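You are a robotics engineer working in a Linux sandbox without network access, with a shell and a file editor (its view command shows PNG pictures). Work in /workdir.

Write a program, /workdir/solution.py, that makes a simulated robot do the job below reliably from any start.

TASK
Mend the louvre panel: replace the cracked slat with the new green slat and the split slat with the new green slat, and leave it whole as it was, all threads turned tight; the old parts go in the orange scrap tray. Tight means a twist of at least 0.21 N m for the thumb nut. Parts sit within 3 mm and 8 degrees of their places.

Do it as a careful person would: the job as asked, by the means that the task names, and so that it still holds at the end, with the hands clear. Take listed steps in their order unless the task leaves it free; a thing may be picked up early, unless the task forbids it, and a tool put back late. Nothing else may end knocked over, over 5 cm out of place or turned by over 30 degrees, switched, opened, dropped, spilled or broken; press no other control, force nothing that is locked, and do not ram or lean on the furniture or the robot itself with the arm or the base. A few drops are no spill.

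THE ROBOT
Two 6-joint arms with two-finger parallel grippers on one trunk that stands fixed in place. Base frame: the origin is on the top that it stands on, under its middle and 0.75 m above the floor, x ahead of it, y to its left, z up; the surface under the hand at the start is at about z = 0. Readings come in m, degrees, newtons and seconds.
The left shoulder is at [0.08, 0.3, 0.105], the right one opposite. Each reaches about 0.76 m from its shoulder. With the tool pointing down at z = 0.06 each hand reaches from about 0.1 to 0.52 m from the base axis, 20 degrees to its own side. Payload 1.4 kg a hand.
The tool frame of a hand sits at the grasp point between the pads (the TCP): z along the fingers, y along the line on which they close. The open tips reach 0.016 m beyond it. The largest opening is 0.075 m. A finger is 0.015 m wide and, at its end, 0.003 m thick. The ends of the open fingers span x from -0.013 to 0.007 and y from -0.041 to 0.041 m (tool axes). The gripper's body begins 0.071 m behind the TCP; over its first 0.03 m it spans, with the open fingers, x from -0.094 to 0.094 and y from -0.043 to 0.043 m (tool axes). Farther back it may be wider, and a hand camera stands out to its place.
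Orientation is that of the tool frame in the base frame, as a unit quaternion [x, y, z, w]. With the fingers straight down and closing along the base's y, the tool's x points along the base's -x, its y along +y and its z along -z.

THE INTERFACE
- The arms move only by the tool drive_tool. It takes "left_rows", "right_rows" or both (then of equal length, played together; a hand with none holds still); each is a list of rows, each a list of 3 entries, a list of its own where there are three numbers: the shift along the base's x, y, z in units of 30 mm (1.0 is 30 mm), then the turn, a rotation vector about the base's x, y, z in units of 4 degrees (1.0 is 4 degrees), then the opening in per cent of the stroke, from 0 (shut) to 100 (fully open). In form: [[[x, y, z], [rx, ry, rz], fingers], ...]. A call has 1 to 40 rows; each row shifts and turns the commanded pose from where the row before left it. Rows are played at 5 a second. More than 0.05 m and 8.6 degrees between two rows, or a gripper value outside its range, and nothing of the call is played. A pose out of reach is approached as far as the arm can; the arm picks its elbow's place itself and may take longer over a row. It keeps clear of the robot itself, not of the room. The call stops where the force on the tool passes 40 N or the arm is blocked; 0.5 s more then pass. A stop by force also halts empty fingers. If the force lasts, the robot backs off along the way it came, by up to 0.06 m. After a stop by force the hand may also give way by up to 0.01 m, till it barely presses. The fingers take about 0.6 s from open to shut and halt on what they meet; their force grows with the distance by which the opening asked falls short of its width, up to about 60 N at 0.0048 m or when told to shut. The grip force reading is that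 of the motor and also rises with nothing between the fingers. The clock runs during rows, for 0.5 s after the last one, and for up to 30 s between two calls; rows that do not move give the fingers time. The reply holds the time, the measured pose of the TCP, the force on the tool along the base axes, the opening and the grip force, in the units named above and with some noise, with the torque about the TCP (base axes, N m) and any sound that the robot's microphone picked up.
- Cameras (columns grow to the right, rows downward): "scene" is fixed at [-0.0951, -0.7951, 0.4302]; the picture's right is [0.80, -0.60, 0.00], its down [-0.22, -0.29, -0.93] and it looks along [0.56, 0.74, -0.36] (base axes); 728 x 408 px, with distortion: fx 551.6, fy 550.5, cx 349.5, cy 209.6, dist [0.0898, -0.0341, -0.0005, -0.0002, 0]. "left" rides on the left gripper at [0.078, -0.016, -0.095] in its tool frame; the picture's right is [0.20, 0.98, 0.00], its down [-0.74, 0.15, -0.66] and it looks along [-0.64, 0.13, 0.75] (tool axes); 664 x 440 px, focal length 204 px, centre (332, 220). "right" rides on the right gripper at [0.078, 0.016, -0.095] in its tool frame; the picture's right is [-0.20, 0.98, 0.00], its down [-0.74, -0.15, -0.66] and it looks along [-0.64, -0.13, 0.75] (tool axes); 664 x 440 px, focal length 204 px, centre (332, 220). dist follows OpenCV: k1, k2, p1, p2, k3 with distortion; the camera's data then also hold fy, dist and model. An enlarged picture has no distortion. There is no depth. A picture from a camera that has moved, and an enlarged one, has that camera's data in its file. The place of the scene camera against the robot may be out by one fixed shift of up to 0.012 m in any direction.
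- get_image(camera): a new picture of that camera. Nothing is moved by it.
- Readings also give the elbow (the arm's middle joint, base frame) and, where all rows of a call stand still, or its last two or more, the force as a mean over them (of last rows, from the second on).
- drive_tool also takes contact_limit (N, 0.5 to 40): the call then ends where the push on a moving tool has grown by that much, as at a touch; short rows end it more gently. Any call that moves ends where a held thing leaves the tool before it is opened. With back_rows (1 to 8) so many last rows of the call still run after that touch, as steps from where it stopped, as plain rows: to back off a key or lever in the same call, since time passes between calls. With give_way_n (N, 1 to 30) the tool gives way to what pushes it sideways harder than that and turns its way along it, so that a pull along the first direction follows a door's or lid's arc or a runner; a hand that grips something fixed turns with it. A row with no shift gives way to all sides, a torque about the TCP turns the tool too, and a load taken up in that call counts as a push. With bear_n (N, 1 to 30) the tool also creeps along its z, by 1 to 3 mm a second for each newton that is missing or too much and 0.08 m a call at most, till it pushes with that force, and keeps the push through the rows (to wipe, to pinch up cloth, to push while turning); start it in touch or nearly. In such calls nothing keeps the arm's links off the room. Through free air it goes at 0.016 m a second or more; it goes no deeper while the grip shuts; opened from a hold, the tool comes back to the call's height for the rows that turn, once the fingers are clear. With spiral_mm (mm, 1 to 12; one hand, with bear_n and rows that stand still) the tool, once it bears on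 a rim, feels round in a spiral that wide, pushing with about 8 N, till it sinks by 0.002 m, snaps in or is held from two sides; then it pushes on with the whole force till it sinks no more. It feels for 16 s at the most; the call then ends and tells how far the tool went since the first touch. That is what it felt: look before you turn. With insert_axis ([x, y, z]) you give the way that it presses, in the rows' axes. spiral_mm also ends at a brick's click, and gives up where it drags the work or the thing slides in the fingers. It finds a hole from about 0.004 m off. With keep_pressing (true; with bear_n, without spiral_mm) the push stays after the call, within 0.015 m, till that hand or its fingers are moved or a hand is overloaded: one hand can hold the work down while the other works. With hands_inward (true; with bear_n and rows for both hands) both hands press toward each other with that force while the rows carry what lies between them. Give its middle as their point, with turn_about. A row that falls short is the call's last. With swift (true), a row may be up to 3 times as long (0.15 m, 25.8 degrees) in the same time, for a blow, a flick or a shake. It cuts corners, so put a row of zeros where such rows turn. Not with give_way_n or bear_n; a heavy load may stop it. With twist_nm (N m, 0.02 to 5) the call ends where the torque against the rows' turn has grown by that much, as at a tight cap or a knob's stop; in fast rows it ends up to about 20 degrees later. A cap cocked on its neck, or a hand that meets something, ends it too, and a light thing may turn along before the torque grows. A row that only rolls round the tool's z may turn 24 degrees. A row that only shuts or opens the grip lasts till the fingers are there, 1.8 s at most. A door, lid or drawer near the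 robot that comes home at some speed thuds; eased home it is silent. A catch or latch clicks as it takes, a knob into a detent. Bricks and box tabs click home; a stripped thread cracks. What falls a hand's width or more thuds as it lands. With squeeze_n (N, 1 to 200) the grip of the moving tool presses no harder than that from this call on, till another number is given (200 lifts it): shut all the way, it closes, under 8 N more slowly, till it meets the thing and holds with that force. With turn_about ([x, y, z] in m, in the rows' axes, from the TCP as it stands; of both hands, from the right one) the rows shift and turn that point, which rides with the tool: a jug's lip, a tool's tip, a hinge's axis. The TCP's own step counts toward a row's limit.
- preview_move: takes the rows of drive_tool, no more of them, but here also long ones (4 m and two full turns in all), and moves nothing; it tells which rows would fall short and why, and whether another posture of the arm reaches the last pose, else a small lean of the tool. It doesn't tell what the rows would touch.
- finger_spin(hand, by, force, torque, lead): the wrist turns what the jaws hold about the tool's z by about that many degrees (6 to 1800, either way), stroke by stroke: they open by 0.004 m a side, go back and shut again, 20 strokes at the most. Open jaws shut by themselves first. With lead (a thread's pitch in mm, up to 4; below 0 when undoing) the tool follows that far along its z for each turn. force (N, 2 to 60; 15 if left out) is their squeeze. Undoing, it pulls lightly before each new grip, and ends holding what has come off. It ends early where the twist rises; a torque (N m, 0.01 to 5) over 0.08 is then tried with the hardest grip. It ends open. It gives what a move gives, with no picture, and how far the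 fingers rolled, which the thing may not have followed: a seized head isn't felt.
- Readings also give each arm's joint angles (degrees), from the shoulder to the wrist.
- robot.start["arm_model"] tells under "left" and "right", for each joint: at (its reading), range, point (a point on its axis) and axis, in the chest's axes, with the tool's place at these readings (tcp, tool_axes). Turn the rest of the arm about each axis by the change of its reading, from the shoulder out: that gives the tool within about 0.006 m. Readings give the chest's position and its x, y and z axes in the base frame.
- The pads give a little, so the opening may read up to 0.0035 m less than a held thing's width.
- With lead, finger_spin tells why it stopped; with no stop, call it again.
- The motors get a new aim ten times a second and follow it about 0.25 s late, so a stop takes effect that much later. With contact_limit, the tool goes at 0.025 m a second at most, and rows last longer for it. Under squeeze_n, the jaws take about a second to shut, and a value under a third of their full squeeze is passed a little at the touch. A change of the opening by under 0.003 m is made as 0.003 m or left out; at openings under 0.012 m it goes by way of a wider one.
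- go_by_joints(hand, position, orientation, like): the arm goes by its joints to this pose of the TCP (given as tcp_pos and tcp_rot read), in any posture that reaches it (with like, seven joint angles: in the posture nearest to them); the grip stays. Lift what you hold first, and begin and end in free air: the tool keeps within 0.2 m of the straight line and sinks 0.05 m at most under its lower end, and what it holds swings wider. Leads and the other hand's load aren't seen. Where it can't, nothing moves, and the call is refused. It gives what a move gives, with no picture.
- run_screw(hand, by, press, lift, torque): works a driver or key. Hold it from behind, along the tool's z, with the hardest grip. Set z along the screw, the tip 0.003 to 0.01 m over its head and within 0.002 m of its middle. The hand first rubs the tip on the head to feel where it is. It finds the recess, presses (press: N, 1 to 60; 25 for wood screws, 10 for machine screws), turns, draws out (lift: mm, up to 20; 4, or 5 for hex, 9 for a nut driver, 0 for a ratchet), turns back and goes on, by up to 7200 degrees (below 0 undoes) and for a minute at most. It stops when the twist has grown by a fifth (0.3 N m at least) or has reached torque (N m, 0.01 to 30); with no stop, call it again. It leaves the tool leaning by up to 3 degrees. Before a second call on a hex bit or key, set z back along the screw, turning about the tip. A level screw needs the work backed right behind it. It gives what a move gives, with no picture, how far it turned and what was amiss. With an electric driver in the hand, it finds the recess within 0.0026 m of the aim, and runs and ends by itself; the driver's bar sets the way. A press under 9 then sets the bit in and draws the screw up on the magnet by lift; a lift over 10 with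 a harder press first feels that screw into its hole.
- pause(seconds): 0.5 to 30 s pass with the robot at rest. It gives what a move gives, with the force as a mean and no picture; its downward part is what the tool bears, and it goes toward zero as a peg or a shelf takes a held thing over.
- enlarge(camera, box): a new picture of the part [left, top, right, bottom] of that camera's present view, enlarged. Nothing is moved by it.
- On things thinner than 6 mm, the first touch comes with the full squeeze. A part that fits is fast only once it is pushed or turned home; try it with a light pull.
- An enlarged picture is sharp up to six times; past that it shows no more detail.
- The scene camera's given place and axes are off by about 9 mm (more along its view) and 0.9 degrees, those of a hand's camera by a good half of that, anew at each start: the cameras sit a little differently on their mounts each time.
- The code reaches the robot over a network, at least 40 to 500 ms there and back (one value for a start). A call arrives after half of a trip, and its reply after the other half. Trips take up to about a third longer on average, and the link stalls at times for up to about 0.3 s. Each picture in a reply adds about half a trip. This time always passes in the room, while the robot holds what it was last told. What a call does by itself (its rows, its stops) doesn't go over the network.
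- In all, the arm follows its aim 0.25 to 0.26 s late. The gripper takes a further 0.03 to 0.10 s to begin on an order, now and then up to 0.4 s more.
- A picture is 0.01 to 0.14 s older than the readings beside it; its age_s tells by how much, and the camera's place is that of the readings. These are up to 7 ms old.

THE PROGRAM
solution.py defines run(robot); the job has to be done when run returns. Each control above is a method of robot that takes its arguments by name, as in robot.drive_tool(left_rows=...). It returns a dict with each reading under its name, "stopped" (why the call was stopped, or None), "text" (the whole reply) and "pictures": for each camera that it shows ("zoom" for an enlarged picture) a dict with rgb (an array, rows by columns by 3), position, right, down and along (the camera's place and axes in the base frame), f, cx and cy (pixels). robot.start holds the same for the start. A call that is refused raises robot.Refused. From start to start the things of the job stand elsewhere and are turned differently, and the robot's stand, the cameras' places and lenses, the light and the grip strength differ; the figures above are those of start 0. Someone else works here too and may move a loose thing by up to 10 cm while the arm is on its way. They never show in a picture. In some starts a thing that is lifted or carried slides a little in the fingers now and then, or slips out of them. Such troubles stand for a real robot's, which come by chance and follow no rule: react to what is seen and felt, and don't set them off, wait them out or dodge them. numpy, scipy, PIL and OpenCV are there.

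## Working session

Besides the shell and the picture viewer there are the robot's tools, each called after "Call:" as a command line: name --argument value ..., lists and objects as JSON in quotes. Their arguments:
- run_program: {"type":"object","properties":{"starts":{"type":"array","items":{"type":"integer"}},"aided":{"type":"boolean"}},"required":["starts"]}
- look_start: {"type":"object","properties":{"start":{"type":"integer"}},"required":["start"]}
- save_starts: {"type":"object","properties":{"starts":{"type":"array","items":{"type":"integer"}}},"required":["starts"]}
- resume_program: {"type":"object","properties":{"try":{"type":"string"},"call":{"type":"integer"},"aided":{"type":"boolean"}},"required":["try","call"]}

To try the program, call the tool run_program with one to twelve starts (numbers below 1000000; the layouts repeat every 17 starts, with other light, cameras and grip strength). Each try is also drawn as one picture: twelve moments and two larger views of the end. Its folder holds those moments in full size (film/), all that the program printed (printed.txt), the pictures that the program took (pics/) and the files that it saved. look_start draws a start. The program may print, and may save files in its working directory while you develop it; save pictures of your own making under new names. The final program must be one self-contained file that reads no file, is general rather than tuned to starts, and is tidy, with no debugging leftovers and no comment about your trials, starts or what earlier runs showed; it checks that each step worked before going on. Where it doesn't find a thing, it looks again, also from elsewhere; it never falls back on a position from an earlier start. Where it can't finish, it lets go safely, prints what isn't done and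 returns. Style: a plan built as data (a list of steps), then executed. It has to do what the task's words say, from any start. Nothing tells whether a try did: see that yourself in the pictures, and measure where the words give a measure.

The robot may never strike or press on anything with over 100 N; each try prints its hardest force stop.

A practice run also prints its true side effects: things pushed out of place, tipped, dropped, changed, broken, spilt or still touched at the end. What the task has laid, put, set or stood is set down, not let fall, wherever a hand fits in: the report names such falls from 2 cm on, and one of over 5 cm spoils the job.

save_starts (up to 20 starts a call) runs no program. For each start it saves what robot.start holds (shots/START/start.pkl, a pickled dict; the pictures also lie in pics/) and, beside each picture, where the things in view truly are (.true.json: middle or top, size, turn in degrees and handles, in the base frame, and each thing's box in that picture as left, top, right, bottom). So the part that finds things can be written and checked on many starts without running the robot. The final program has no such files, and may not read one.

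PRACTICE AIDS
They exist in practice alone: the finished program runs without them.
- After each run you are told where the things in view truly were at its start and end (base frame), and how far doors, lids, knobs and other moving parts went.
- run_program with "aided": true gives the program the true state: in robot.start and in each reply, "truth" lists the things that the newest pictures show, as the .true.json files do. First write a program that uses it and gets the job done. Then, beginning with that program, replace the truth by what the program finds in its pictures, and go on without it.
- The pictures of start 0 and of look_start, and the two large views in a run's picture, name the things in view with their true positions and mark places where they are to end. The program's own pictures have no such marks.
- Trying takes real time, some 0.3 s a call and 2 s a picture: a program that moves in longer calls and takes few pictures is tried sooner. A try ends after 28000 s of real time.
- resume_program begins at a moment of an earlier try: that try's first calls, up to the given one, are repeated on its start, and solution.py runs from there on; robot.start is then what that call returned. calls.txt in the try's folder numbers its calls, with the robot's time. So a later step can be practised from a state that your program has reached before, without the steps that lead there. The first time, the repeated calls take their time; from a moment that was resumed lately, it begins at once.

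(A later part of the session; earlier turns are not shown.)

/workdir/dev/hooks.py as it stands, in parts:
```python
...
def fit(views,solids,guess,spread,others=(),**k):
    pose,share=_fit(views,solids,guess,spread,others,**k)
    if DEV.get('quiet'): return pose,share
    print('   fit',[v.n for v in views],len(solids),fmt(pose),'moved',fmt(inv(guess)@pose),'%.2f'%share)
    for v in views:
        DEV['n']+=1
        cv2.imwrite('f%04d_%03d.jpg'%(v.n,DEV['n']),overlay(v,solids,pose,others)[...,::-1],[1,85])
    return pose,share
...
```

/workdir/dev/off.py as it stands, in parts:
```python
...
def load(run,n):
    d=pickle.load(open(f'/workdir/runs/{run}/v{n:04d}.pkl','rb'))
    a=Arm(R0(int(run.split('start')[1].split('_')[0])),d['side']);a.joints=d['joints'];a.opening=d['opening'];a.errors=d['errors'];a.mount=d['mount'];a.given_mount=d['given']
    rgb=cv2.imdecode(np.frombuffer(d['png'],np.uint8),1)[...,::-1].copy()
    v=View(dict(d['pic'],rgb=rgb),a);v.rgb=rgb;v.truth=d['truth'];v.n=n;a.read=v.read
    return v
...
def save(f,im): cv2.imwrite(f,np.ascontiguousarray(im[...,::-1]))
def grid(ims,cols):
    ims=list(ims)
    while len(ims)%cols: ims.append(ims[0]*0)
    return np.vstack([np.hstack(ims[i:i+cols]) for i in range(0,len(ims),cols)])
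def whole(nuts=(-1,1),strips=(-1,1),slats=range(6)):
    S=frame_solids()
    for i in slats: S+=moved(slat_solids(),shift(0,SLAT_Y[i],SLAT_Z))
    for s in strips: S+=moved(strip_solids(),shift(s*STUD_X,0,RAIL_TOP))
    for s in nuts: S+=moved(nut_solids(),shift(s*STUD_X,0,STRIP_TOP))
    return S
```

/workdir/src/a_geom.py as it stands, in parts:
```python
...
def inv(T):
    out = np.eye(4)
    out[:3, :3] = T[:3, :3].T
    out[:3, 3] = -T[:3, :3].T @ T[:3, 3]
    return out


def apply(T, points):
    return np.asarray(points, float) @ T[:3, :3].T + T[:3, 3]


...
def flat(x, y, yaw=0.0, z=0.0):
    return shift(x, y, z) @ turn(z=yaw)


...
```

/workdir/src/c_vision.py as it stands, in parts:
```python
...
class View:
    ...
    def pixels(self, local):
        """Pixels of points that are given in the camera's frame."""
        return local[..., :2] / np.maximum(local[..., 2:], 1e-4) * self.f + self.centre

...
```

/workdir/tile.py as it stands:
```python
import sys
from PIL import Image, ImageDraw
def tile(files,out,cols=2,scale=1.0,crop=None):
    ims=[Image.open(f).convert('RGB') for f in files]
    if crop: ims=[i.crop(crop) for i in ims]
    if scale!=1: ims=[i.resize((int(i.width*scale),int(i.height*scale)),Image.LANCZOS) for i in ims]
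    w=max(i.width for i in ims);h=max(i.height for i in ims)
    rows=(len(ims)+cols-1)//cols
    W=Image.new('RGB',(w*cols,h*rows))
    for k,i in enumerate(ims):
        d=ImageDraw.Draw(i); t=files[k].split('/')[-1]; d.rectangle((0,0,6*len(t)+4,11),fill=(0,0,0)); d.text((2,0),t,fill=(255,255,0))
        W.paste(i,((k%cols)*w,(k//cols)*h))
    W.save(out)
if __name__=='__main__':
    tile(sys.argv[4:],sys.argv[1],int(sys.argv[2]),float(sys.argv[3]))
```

```bash
cd /workdir; for s in 0 10 1; do grep -v "^   #" runs/010_start$s/printed.txt | cut -c1-200 | head -48; echo; done
```

```text
=== step 0 calibrate the right arm: call 0, clock 0, real 0
   fit [2] 14 [350.3 -163.8 6.4 | -0.73 -1.28 6.30] moved [1.9 -3.1 6.4 | -0.82 -1.22 -1.70] 0.74
   fit [12] 14 [350.3 -159.4 0.1 | 0.05 -0.05 6.30] moved [0.8 -0.6 0.1 | 0.05 -0.05 -0.01] 0.71
   fit [14] 14 [348.9 -158.3 1.0 | 0.09 0.23 7.31] moved [0.4 0.7 1.0 | 0.11 0.23 -0.00] 0.53
   fit [16] 14 [349.3 -159.4 0.5 | 0.08 -0.22 6.55] moved [0.8 0.0 0.5 | 0.07 -0.23 -0.22] 0.61
   fit [18] 14 [348.8 -159.2 -0.2 | -0.04 -0.25 6.21] moved [0.3 0.7 -0.2 | -0.05 -0.25 -0.35] 0.74
   fit [20] 14 [346.4 -157.9 1.3 | -0.43 0.12 6.88] moved [-1.3 2.3 1.3 | -0.43 0.15 0.24] 0.53
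   fit [22] 14 [346.9 -160.8 -0.6 | -0.24 0.58 6.59] moved [-1.6 -0.1 -0.6 | -0.21 0.59 -0.08] 0.64
   fit [24] 14 [348.8 -160.0 0.2 | 0.25 -0.02 6.77] moved [-0.3 0.5 0.2 | 0.24 -0.03 0.01] 0.71
0.7775061126547006 [-0.23 -0.05  0.47  0.6  -1.2  -0.84 -0.09  0.17 -0.    0.07  0.16  0.03] [-7.1 1.4 4.9 | 0.03 -0.02 -0.02]
=== step 1 take off the near nut: call 24, clock 31, real 31
   fit [28] 14 [348.9 -160.5 0.7 | -0.46 -0.04 6.68] moved [-0.2 0.1 0.7 | -0.46 -0.01 -0.10] 0.71
   fit [33] 13 [348.7 -162.0 1.0 | -0.61 -0.07 6.57] moved [-0.3 -1.4 1.0 | -0.61 -0.03 -0.11] 0.64
   fit [41] 13 [348.8 -161.8 1.3 | -0.59 -0.07 6.61] moved [0.1 0.2 1.3 | -0.59 -0.04 0.03] 0.63
   fit [50] 13 [349.1 -162.1 1.2 | -0.66 -0.09 6.75] moved [0.2 -0.3 1.2 | -0.66 -0.05 0.15] 0.61
   fit [57] 13 [349.1 -162.3 1.3 | -0.68 -0.10 6.74] moved [-0.1 -0.2 1.3 | -0.68 -0.06 -0.01] 0.67
   fit [64] 13 [349.0 -162.1 1.1 | -0.47 -0.01 6.80] moved [-0.1 0.2 1.1 | -0.47 0.01 0.05] 0.68
=== step 2 take off the far nut: call 74, clock 141, real 240
   fit [79] 13 [349.1 -161.4 -0.6 | 0.24 -0.03 6.94] moved [0.2 0.6 -0.6 | 0.24 -0.05 0.15] 0.44
   fit [82] 12 [349.3 -161.4 -0.5 | 0.18 -0.39 7.08] moved [0.2 -0.1 -0.5 | 0.16 -0.40 0.14] 0.54
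   fit [92] 12 [349.1 -161.5 -0.8 | 0.12 -0.23 7.11] moved [-0.2 -0.0 -0.8 | 0.11 -0.24 0.03] 0.40
   fit [104] 12 [349.3 -162.0 -0.5 | 0.17 -0.26 7.00] moved [-0.1 -0.6 -0.5 | 0.15 -0.27 -0.08] 0.42
   fit [112] 12 [348.9 -162.4 -0.9 | 0.05 -0.04 6.87] moved [-0.5 -0.3 -0.9 | 0.04 -0.05 -0.13] 0.38
   fit [119] 12 [349.4 -162.5 -0.9 | 0.08 -0.16 6.70] moved [0.0 -0.5 -0.9 | 0.07 -0.16 -0.31] 0.43
=== step 3 take off the near strip: call 132, clock 264, real 470
   fit [137] 12 [348.9 -162.1 0.2 | -0.13 0.28 6.85] moved [-0.5 0.5 0.2 | -0.12 0.29 0.16] 0.60
   fit [144] 12 [349.1 -161.9 0.0 | -0.46 -0.09 6.77] moved [0.3 0.2 0.0 | -0.46 -0.07 -0.08] 0.56
at #148 t=282.8 tool [-89.5 -11.6 45.8 | -0.02 -0.10 89.99] open 38.3 grip 0.0 F [-0.5  1.   0. ] T [0.0, -0.01, -0.01] None
shut #151 t=284.2 tool [-90.7 -12.0 46.1 | -0.01 0.15 89.99] open 28.1 grip 60.1 F [0.1  0.01 0.09] T [-0.02, -0.01, 0.0] None
lift False #152 t=286.2 tool [-90.8 -12.5 56.8 | 0.01 0.28 89.98] open 28.1 grip 60.0 F [ 0.4 -0.2 -0.9] T [0.01, 0.01, -0.02] None
[([0.264, -0.175, 0.043], -83.0, 0), ([0.443, -0.153, 0.032], -83.0, 0)] [([0.359, -0.163, 0.025], -83.0, 0)]
lift False #154 t=289.1 tool [-90.3 -12.0 76.1 | 0.09 -0.36 89.99] open 28.1 grip 60.1 F [ 0.3 -0.8 -1. ] T [-0.01, 0.01, 0.01] None
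[([0.264, -0.174, 0.063], -83.0, 0), ([0.443, -0.153, 0.032], -83.0, 0)] [([0.359, -0.163, 0.025], -83.0, 0)]
over #163 t=299.8 tool [299.8 -453.1 27.5 | 0.01 -0.29 0.00] open 28.1 grip 60.8 F [-0.2  0.5  0.7] T [-0.02, 0.02, 0.02] None
down True #166 t=306.4 tool [301.1 -452.7 17.8 | -0.33 -0.16 -0.23] open 28.1 grip 59.8 F [-0.1  0.6 -0.3] T [-0.03, -0.01, 0.0] stopped in row 4 (right hand): the force on the tool changed by as much
[([0.317, -0.453, 0.005], 180.0, 0), ([0.443, -0.153, 0.032], -83.0, 0)]
=== step 4 take off the far strip: call 170, clock 309, real 532
   fit [175] 11 [349.9 -161.9 -0.6 | 0.21 -0.12 7.00] moved [0.8 -0.1 -0.6 | 0.21 -0.14 0.23] 0.60
   fit [182] 11 [349.1 -162.0 0.0 | -0.24 -0.34 7.08] moved [-0.9 0.0 0.0 | -0.26 -0.32 0.08] 0.33
at #187 t=328.9 tool [90.5 -12.0 45.4 | 0.07 0.05 89.95] open 38.0 grip 0.1 F [0.  0.7 0. ] T [0.03, 0.0, 0.01] None
shut #190 t=330.3 tool [89.3 -12.0 45.2 | 0.21 0.29 89.94] open 28.1 grip 60.2 F [ 0.08 -0.08 -0.39] T [-0.01, 0.01, 0.0] None
lift False #191 t=332.5 tool [90.2 -11.8 54.7 | 0.20 0.17 89.94] open 28.1 grip 60.2 F [-0.2 -1.1 -1. ] T [0.02, -0.01, 0.03] None
[([0.317, -0.453, 0.005], 180.0, 0), ([0.444, -0.152, 0.042], -83.0, 0)] [([0.36, -0.163, 0.025], -83.0, 0)]
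lift False #193 t=335.6 tool [89.5 -12.0 75.2 | 0.06 -0.07 89.95] open 28.1 grip 60.0 F [ 0.6  0.3 -0.5] T [-0.03, -0.01, -0.04] None
[([0.317, -0.453, 0.005], 180.0, 0), ([0.443, -0.153, 0.062], -83.0, 0)] [([0.36, -0.163, 0.025], -83.0, 0)]
over #204 t=348.5 tool [300.2 -397.8 26.6 | 0.18 0.17 0.21] open 28.1 grip 60.2 F [ 1.  -0.8 -1.5] T [-0.02, 0.03, 0.01] None
down True #206 t=353.7 tool [300.9 -397.3 16.7 | -0.06 -0.17 0.21] open 28.1 grip 60.1 F [0.1 0.  0.2] T [-0.01, -0.01, 0.01] stopped in row 5 (right hand): the force on the tool changed by as much as
[([0.317, -0.453, 0.005], 180.0, 0), ([0.318, -0.397, 0.005], -180.0, 0)]

=== step 0 calibrate the right arm: call 0, clock 0, real 0
   fit [2] 14 [286.0 -171.9 8.1 | -1.15 1.28 -14.52] moved [-3.1 3.4 8.1 | -1.31 1.10 1.48] 0.77
   fit [12] 14 [297.3 -166.9 0.4 | -0.39 0.01 -14.42] moved [0.6 -0.5 0.4 | -0.39 -0.04 0.01] 0.81
   fit [14] 14 [294.8 -166.6 -0.8 | 0.34 0.55 -14.31] moved [-1.0 -0.6 -0.8 | 0.27 0.58 -0.05] 0.63
   fit [16] 14 [296.7 -166.8 0.3 | -0.01 0.24 -14.18] moved [-0.3 -0.7 0.3 | -0.04 0.24 -0.05] 0.71
   fit [18] 14 [298.9 -166.3 -0.8 | -0.31 -0.62 -14.68] moved [0.9 0.4 -0.8 | -0.23 -0.65 -0.29] 0.63
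   fit [20] 14 [296.2 -163.8 0.3 | -0.22 0.06 -14.26] moved [-1.4 1.9 0.3 | -0.22 0.03 -0.12] 0.62
   fit [22] 14 [297.5 -165.4 -0.5 | -0.13 0.07 -14.36] moved [0.4 0.4 -0.5 | -0.14 0.06 -0.26] 0.63
   fit [24] 14 [298.7 -165.9 0.0 | 0.08 -0.21 -14.23] moved [0.6 -0.3 0.0 | 0.10 -0.19 -0.07] 0.61
0.7572623893567325 [ 0.08  0.17 -0.42 -1.6  -0.43 -0.46 -0.17  0.12  0.13  0.14  0.05 -0.02] [-1.3 -0.9 8.5 | 0.10 0.02 -0.08]
=== step 1 take off the near nut: call 24, clock 34, real 33
   fit [28] 14 [297.9 -166.1 1.1 | -0.84 0.17 -14.22] moved [0.1 -0.7 1.1 | -0.85 0.06 -0.11] 0.67
   fit [33] 13 [298.9 -165.2 1.4 | -1.00 0.07 -14.55] moved [0.7 1.1 1.4 | -1.00 -0.06 -0.33] 0.65
   fit [42] 13 [299.2 -163.5 1.2 | -1.01 0.13 -14.91] moved [-0.1 1.7 1.2 | -1.01 -0.00 -0.37] 0.61
   fit [49] 13 [299.2 -161.6 1.5 | -0.93 0.22 -15.40] moved [-0.5 1.9 1.5 | -0.94 0.10 -0.49] 0.68
   fit [58] 13 [299.8 -159.2 1.3 | -1.02 0.12 -15.70] moved [-0.0 2.5 1.3 | -1.02 -0.02 -0.29] 0.56
   fit [66] 13 [300.3 -158.5 0.9 | -1.07 -0.00 -15.82] moved [0.3 0.8 0.9 | -1.05 -0.15 -0.12] 0.33
=== step 2 take off the far nut: call 75, clock 157, real 249
   fit [80] 13 [300.9 -157.9 -0.5 | -0.20 -0.22 -15.73] moved [0.7 1.5 -0.5 | -0.17 -0.24 -0.03] 0.52
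   fit [85] 12 [302.0 -158.3 -0.6 | -0.26 -0.38 -15.16] moved [1.2 -0.0 -0.6 | -0.21 -0.41 0.57] 0.47
   fit [94] 12 [303.7 -159.2 -1.9 | -0.96 -0.92 -15.02] moved [1.9 -0.5 -1.9 | -0.82 -1.04 0.14] 0.39
   fit [103] 12 [304.7 -159.7 -1.7 | -0.81 -0.82 -14.69] moved [3.0 -0.7 -1.7 | -0.70 -0.92 0.47] 0.48
   fit [112] 12 [305.3 -160.6 -2.1 | -0.80 -0.55 -14.64] moved [0.8 -0.7 -2.1 | -0.72 -0.65 0.05] 0.39
   fit [120] 12 [306.0 -161.1 -1.8 | -0.80 -0.48 -14.57] moved [1.6 -1.0 -1.8 | -0.73 -0.57 0.11] 0.35
=== step 3 take off the near strip: call 129, clock 286, real 495
   fit [134] 12 [303.7 -160.9 -0.4 | 0.38 0.34 -14.63] moved [-0.7 -1.4 -0.4 | 0.33 0.38 0.06] 0.65
   fit [138] 12 [303.1 -161.1 -0.4 | 0.12 0.44 -14.58] moved [-0.6 -0.3 -0.4 | 0.06 0.45 0.05] 0.35
at #145 t=306.1 tool [-90.1 -12.1 45.3 | 0.07 0.03 90.07] open 38.3 grip 0.0 F [-0.1 -1.5 -0.8] T [0.01, -0.02, 0.03] None
shut #148 t=308.2 tool [-90.0 -11.4 46.0 | 0.07 0.03 90.07] open 28.1 grip 50.7 F [-0.68 -0.72 -0.2 ] T [-0.02, 0.01, 0.03] None
lift False #149 t=310.4 tool [-89.0 -11.8 56.7 | -0.09 0.26 89.90] open 28.1 grip 51.0 F [-0.5 -1.1 -1. ] T [-0.02, 0.0, -0.03] None
[([0.21, -0.139, 0.043], -104.0, 0), ([0.383, -0.184, 0.032], -104.0, 0)] [([0.301, -0.163, 0.025], -104.0, 0)]
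lift False #151 t=313.5 tool [-89.1 -12.0 76.1 | -0.26 -0.40 89.90] open 28.1 grip 50.6 F [-1.4 -0.9 -0.3] T [0.02, -0.03, -0.01] None
[([0.21, -0.139, 0.062], -104.0, 1), ([0.383, -0.184, 0.032], -104.0, 0)] [([0.301, -0.163, 0.025], -104.0, 0)]
over #162 t=328.8 tool [299.6 -451.2 26.3 | 0.08 0.33 0.26] open 28.1 grip 50.8 F [ 1.   0.9 -0.1] T [-0.01, 0.0, 0.0] None
down True #164 t=334.6 tool [298.5 -453.8 18.3 | -0.05 -0.35 0.04] open 28.1 grip 51.3 F [-0.2  0.1  0. ] T [-0.04, 0.01, 0.01] stopped in row 5 (right hand): the force on the tool changed by as much 
[([0.303, -0.453, 0.005], -180.0, 0), ([0.383, -0.184, 0.032], -104.0, 0)]
=== step 4 take off the far strip: call 168, clock 338, real 565
   fit [172] 11 [304.1 -161.1 0.7 | 0.04 0.12 -14.43] moved [0.4 -0.1 0.7 | 0.02 0.13 0.20] 0.54
   fit [175] 11 [303.6 -161.4 0.7 | -0.06 0.23 -14.34] moved [-0.4 -0.3 0.7 | -0.09 0.22 0.09] 0.58
at #182 t=356.5 tool [90.8 -11.4 46.2 | -0.16 -0.07 89.67] open 38.1 grip 0.1 F [-0.5 -0.2  0.9] T [-0.02, 0.0, -0.01] None
shut #185 t=358.6 tool [90.8 -11.4 46.1 | -0.16 -0.07 89.83] open 28.1 grip 50.7 F [0.66 0.07 0.28] T [-0.02, 0.01, 0.03] None
lift False #186 t=360.8 tool [89.7 -13.0 54.3 | -0.06 0.20 89.67] open 28.1 grip 50.6 F [ 0.1  0.5 -1.7] T [0.03, 0.01, 0.04] None
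[([0.303, -0.453, 0.005], -180.0, 0), ([0.383, -0.185, 0.041], -104.0, 0)] [([0.301, -0.163, 0.025], -104.0, 0)]
lift False #188 t=364.3 tool [88.9 -12.6 76.0 | 0.19 0.10 90.16] open 28.1 grip 51.3 F [-1.6  0.  -0.8] T [0.02, -0.01, 0.0] None
[([0.303, -0.453, 0.005], -180.0, 0), ([0.382, -0.184, 0.062], -104.0, 0)] [([0.301, -0.163, 0.025], -104.0, 0)]
over #198 t=377.4 tool [299.6 -398.0 26.7 | 0.15 0.16 -0.10] open 28.1 grip 50.9 F [ 0.6 -0.9 -1.1] T [-0.04, 0.05, 0.04] None
down True #200 t=381.9 tool [299.6 -397.7 19.0 | 0.15 0.05 -0.10] open 28.1 grip 50.7 F [-0.4 -0.7  0.7] T [0.01, -0.01, -0.01] stopped in row 4 (right hand): the force on the tool changed by as much 
[([0.303, -0.453, 0.005], -180.0, 0), ([0.304, -0.398, 0.005], 180.0, 0)]

=== step 0 calibrate the right arm: call 0, clock 0, real 0
   fit [2] 14 [367.1 -186.9 3.8 | -1.16 0.12 2.18] moved [4.2 0.8 3.8 | -1.15 0.16 -1.82] 0.53
   fit [12] 14 [367.8 -176.5 -0.5 | -0.22 0.05 2.44] moved [-3.4 -0.0 -0.5 | -0.22 0.05 0.06] 0.60
   fit [14] 14 [372.3 -176.2 0.8 | -0.14 0.48 -0.03] moved [-0.1 0.8 0.8 | -0.14 0.48 0.13] 0.52
   fit [16] 14 [370.9 -179.3 -0.6 | -0.26 0.02 -1.10] moved [-0.8 -1.3 -0.6 | -0.26 0.02 -0.23] 0.57
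   fit [18] 14 [371.1 -177.7 -1.4 | 0.20 -0.56 -1.27] moved [-0.1 0.7 -1.4 | 0.20 -0.56 -0.13] 0.53
   fit [20] 14 [367.2 -175.9 0.3 | -0.00 0.19 -1.09] moved [-1.6 3.2 0.3 | -0.00 0.19 -0.10] 0.47
   fit [22] 14 [367.0 -180.6 -1.7 | -0.46 0.65 -1.25] moved [-2.0 -1.3 -1.7 | -0.46 0.64 -0.27] 0.58
   fit [24] 14 [370.1 -178.6 0.0 | 0.58 -0.09 -0.93] moved [0.2 1.3 0.0 | 0.58 -0.09 0.11] 0.49
0.9793192450012199 [-0.2  -0.16  0.23 -0.87 -1.3   3.05 -0.04  0.16  0.06  0.25  0.06  0.04] [-2.5 2.8 3.7 | 0.18 -0.00 -0.19]
=== step 1 take off the near nut: call 24, clock 36, real 36
   fit [28] 14 [370.4 -180.1 0.4 | -0.45 -0.09 -1.25] moved [0.6 -0.3 0.4 | -0.45 -0.09 -0.26] 0.53
   fit [32] 13 [369.4 -180.0 2.1 | -0.69 -0.12 -1.01] moved [-1.0 0.1 2.1 | -0.69 -0.13 0.25] 0.42
   fit [39] 13 [367.8 -178.8 0.7 | -0.06 0.01 -0.20] moved [-1.6 1.2 0.7 | -0.06 0.01 0.81] 0.45
   fit [48] 13 [367.1 -178.7 1.0 | -0.36 -0.09 -0.14] moved [-0.6 0.1 1.0 | -0.36 -0.09 0.06] 0.54
   fit [56] 13 [364.8 -177.5 1.5 | -0.38 0.09 0.67] moved [-2.3 1.2 1.5 | -0.38 0.09 0.81] 0.50
   fit [66] 13 [364.6 -177.9 1.2 | -0.27 0.12 0.74] moved [-0.2 -0.4 1.2 | -0.27 0.12 0.07] 0.51
=== step 2 take off the far nut: call 76, clock 163, real 246
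   fit [82] 13 [364.7 -176.8 -1.0 | -0.04 -0.46 0.82] moved [0.1 1.0 -1.0 | -0.04 -0.46 0.08] 0.45
   fit [87] 12 [364.5 -176.7 -0.9 | -0.16 -0.55 0.82] moved [-0.2 0.2 -0.9 | -0.16 -0.55 0.00] 0.51
   fit [94] 12 [364.2 -176.8 -0.8 | -0.11 -0.57 0.67] moved [-0.3 -0.1 -0.8 | -0.12 -0.57 -0.15] 0.51
   fit [103] 12 [363.6 -177.7 -0.7 | -0.12 -0.58 0.71] moved [-0.6 -0.9 -0.7 | -0.13 -0.58 0.03] 0.55
   fit [110] 12 [363.4 -178.1 -0.9 | -0.12 -0.65 0.72] moved [-0.3 -0.4 -0.9 | -0.12 -0.65 0.01] 0.55
   fit [117] 12 [362.5 -177.9 -0.7 | -0.11 -0.48 0.86] moved [-0.8 0.2 -0.7 | -0.11 -0.48 0.14] 0.55
=== step 3 take off the near strip: call 129, clock 295, real 495
   fit [134] 12 [362.1 -179.3 1.1 | 0.19 0.43 1.01] moved [-0.4 -1.3 1.1 | 0.19 0.43 0.15] 0.55
   fit [140] 12 [361.7 -178.6 1.1 | 0.35 0.60 1.06] moved [-0.5 0.7 1.1 | 0.35 0.59 0.05] 0.41
at #147 t=319.5 tool [-90.0 -12.0 46.2 | -0.04 0.07 89.99] open 38.4 grip 0.2 F [ 0.1 -0.1 -0.3] T [-0.01, -0.01, -0.02] None
shut #150 t=321.7 tool [-89.6 -11.9 46.3 | -0.04 -0.19 89.99] open 27.9 grip 57.0 F [0.53 0.3  0.02] T [-0.02, 0.0, 0.02] None
lift False #151 t=323.9 tool [-90.8 -11.9 56.4 | 0.08 0.20 90.15] open 27.9 grip 57.1 F [-0.1 -0.6 -1.4] T [-0.03, -0.02, 0.0] None
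[([0.268, -0.185, 0.043], -89.0, 0), ([0.449, -0.181, 0.032], -89.0, 0)] [([0.365, -0.183, 0.025], -89.0, 0)]
lift False #153 t=327.5 tool [-89.3 -10.8 75.8 | -0.04 0.09 89.99] open 27.9 grip 57.1 F [ 1.1 -0.2 -0.1] T [-0.01, -0.01, 0.01] None
[([0.27, -0.184, 0.062], -89.0, 0), ([0.449, -0.181, 0.032], -89.0, 0)] [([0.365, -0.183, 0.025], -89.0, 0)]
over #163 t=341.8 tool [300.8 -452.7 26.5 | 0.11 0.07 0.10] open 27.9 grip 57.1 F [ 2.1 -0.2 -0.3] T [0.01, 0.03, 0.01] None
down True #165 t=346.7 tool [299.0 -452.5 20.4 | -0.01 -0.05 -0.02] open 27.9 grip 56.3 F [0.2 0.3 0.4] T [0.0, -0.06, 0.02] stopped in row 4 (right hand): the force on the tool changed by as much as 
[([0.31, -0.456, 0.005], -180.0, 0), ([0.449, -0.181, 0.032], -89.0, 0)]
=== step 4 take off the far strip: call 169, clock 350, real 566
   fit [173] 11 [361.8 -178.7 1.1 | -0.13 -0.43 1.07] moved [0.1 -0.2 1.1 | -0.13 -0.43 0.01] 0.35
   fit [176] 11 [362.0 -179.0 -0.3 | -0.13 -0.38 0.82] moved [5.0 0.0 -0.3 | -0.13 -0.38 0.82] 0.50
   fit [179] 11 [362.6 -180.4 1.2 | -0.31 -0.28 0.81] moved [0.7 -1.4 1.2 | -0.31 -0.28 -0.02] 0.40
   fit [182] 11 [362.1 -178.6 -0.1 | -0.13 -0.41 0.87] moved [5.1 0.4 -0.1 | -0.13 -0.41 0.87] 0.49
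   fit [185] 11 [362.8 -180.4 1.0 | -0.17 -0.41 0.83] moved [0.7 -1.8 1.0 | -0.17 -0.41 -0.04] 0.35
   fit [188] 11 [362.0 -178.6 -0.3 | -0.07 -0.42 0.87] moved [5.0 0.4 -0.3 | -0.07 -0.42 0.87] 0.49
FAILED the frame does not stay in sight
```

```bash
cd /workdir && R=runs/010_start0; ls $R/pics/*zoom.png | wc -l; python3 tile.py tmp/a.png 3 0.8 $(ls $R/pics/*zoom.png | tail -16 | head -9); python3 tile.py tmp/b.png 3 0.8 $(ls $R/pics/*zoom.png | tail -7) $(ls $R/pics/*right.png | tail -2)
```

```text
24
```

View /workdir/tmp/a.png

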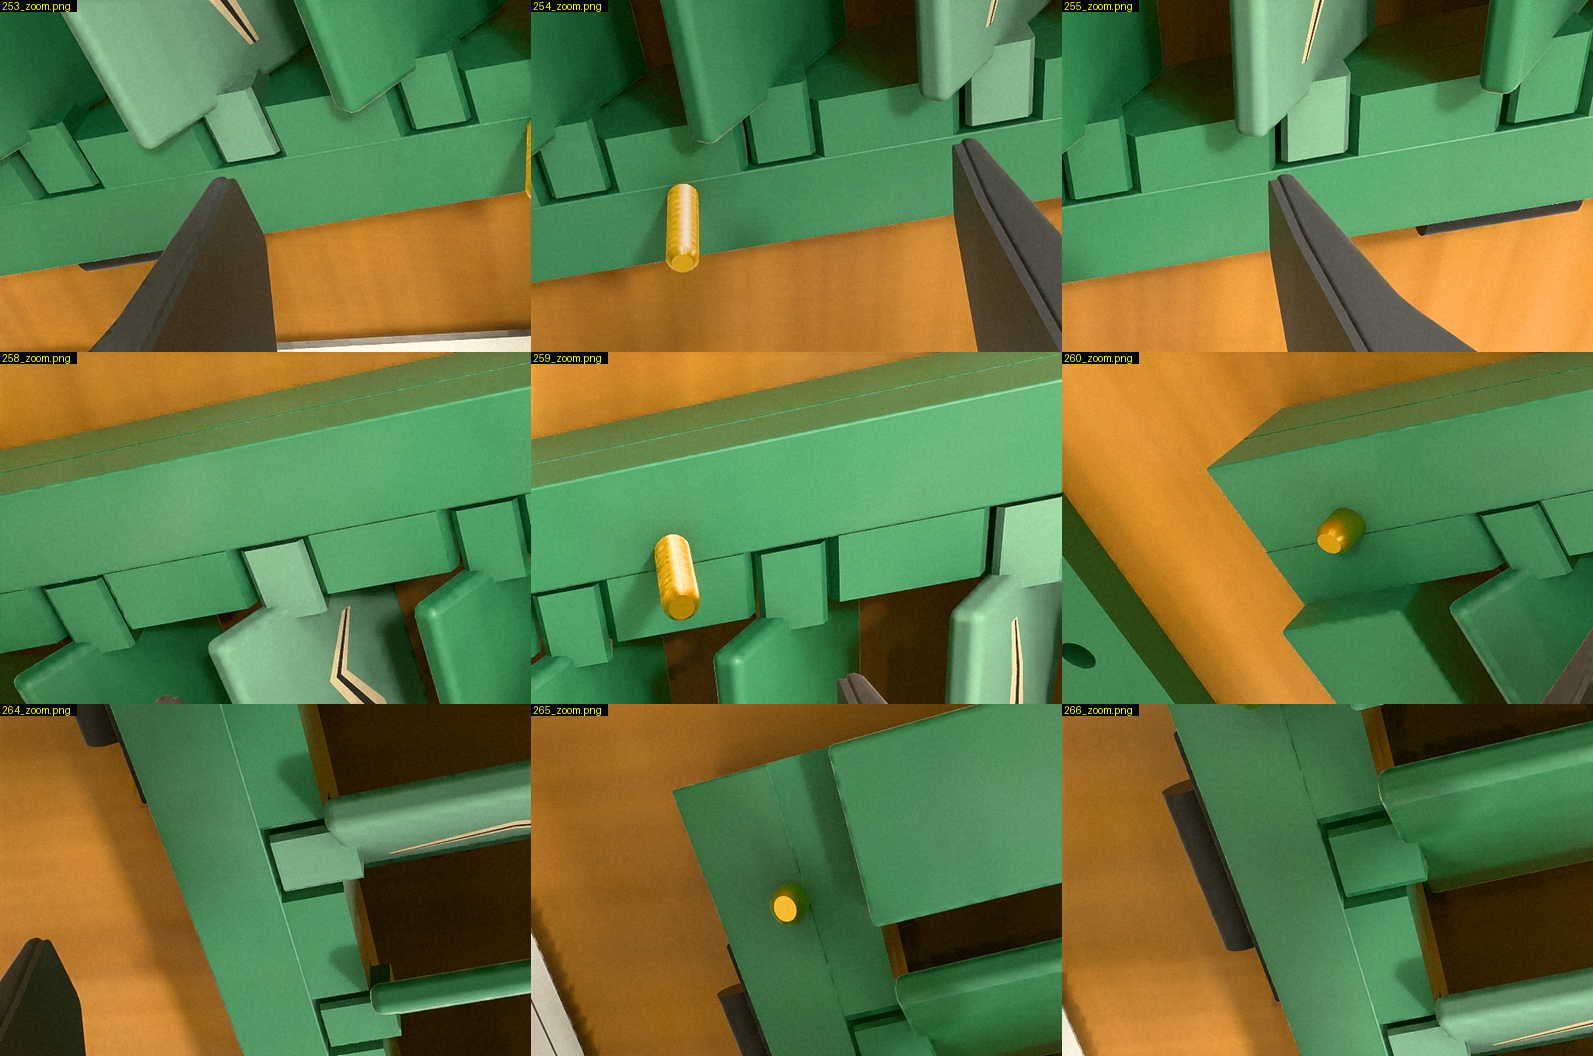

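View /workdir/tmp/b.png

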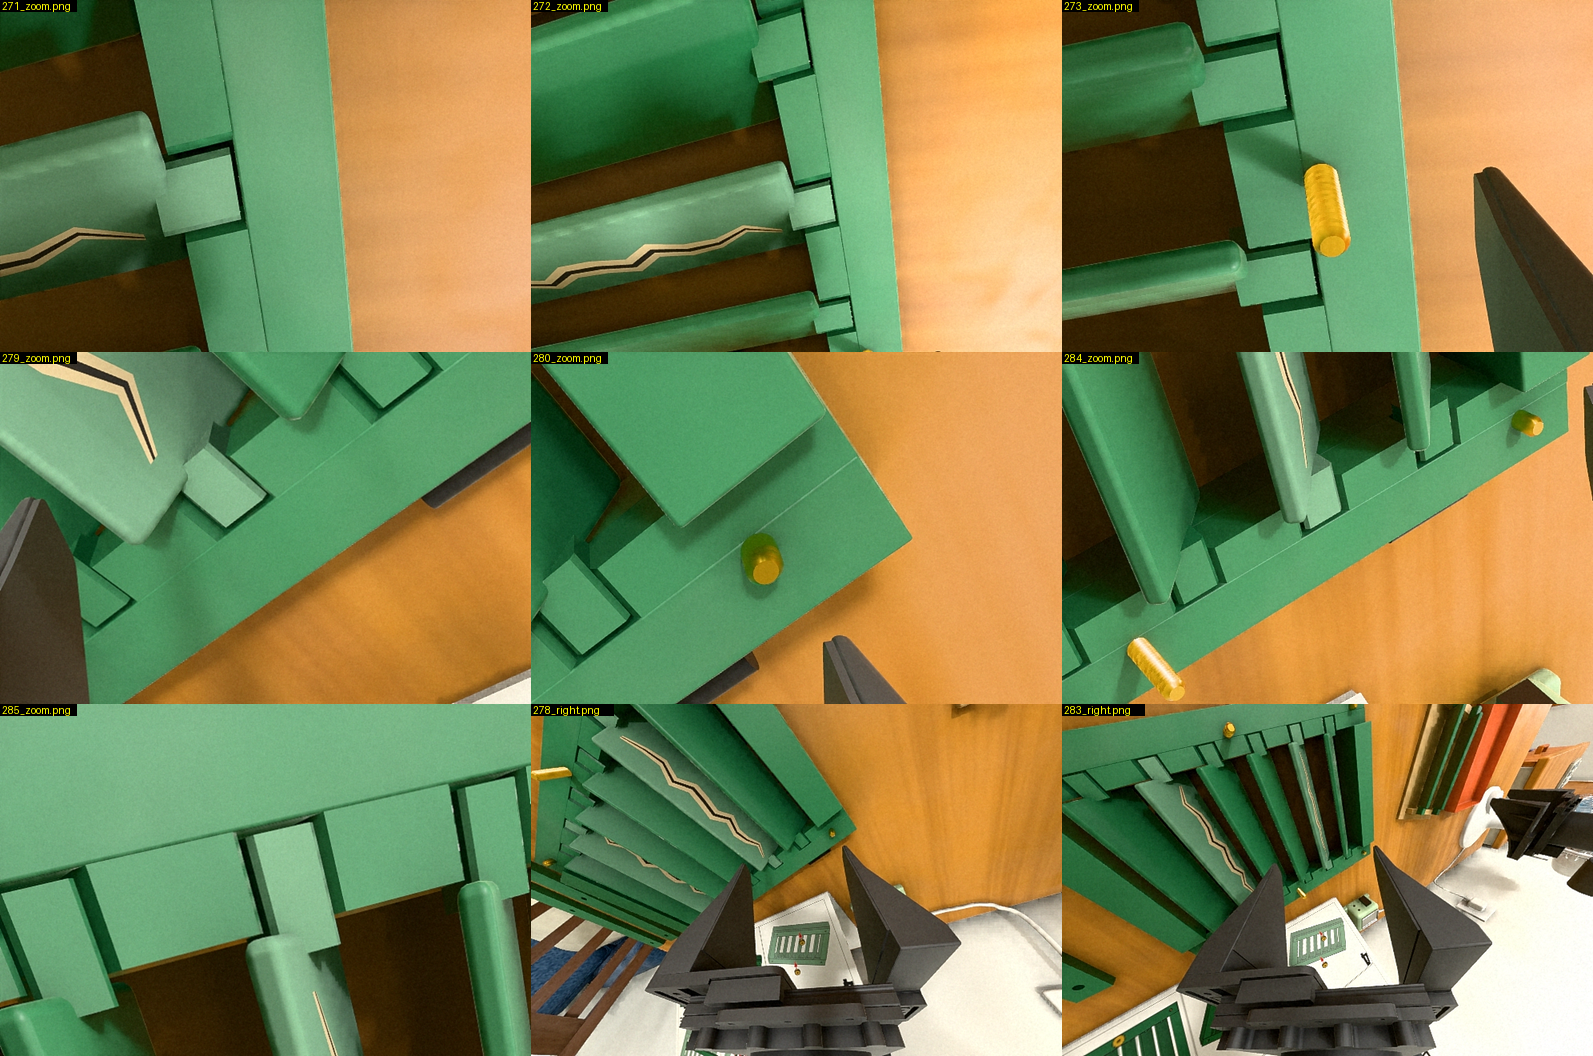

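```bash
cd /workdir && cat >> dev/off.py <<'EOF'
def rectify(v,F,cx,cy,z,half=.022,res=.0001,ticks=True):
    s=np.arange(-half,half,res)
    Y,X=np.meshgrid(cy-s,cx-s)   # up = +X, left = +Y
    P=apply(inv(v.camera)@F,np.dstack([X,Y,np.full_like(X,z)]))
    im=cv2.remap(v.rgb,np.float32(v.pixels(P)-.5),None,cv2.INTER_CUBIC)
    im=np.uint8(np.clip((im/255.)**.8*255,0,255))
    if ticks:
        for m in range(int((cx-half)*1000)+1,int((cx+half)*1000)+1):
            r=int(round((cx+half-m/1000)/res))
            cv2.line(im,(0,r),(12 if m%5==0 else 5,r),(255,255,255),1)
            if m%5==0:
                cv2.putText(im,str(m),(14,r+4),0,.35,(255,255,0),1)
                for n in range(int((cy-half)*1000)+1,int((cy+half)*1000)+1):
                    if n%5==0: cv2.circle(im,(int(round((cy+half-n/1000)/res)),r),1,(255,0,255),-1)
        for n in range(int((cy-half)*1000)+1,int((cy+half)*1000)+1):
            c=int(round((cy+half-n/1000)/res))
            cv2.line(im,(c,0),(c,12 if n%5==0 else 5),(255,255,255),1)
            if n%5==0: cv2.putText(im,str(n),(c-10,24),0,.35,(255,255,0),1)
    return im
EOF
python3 - <<'EOF'
exec(open('/workdir/dev/off.py').read())
run='010_start0'; F0=flat(.3495,-.162,6.8)
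ims=[]
for p,n,cx,cy in ((215,217,.088,.012),(215,218,.088,.06),(220,222,-.088,0.012),(226,227,.088,-.06),(226,228,.088,-.135),(233,234,-.088,-.06),(240,242,.088,.135),(220,223,-.088,-.135)):
    v=load(run,p); F,q=fit([v],whole((),()),F0,(5,5,5,2,2,2)); z=load(run,n)
    ims.append(rectify(z,F,cx,cy,.027))
save('tmp/a.png',grid(ims,4))
EOF
```

```text
(no output)
```

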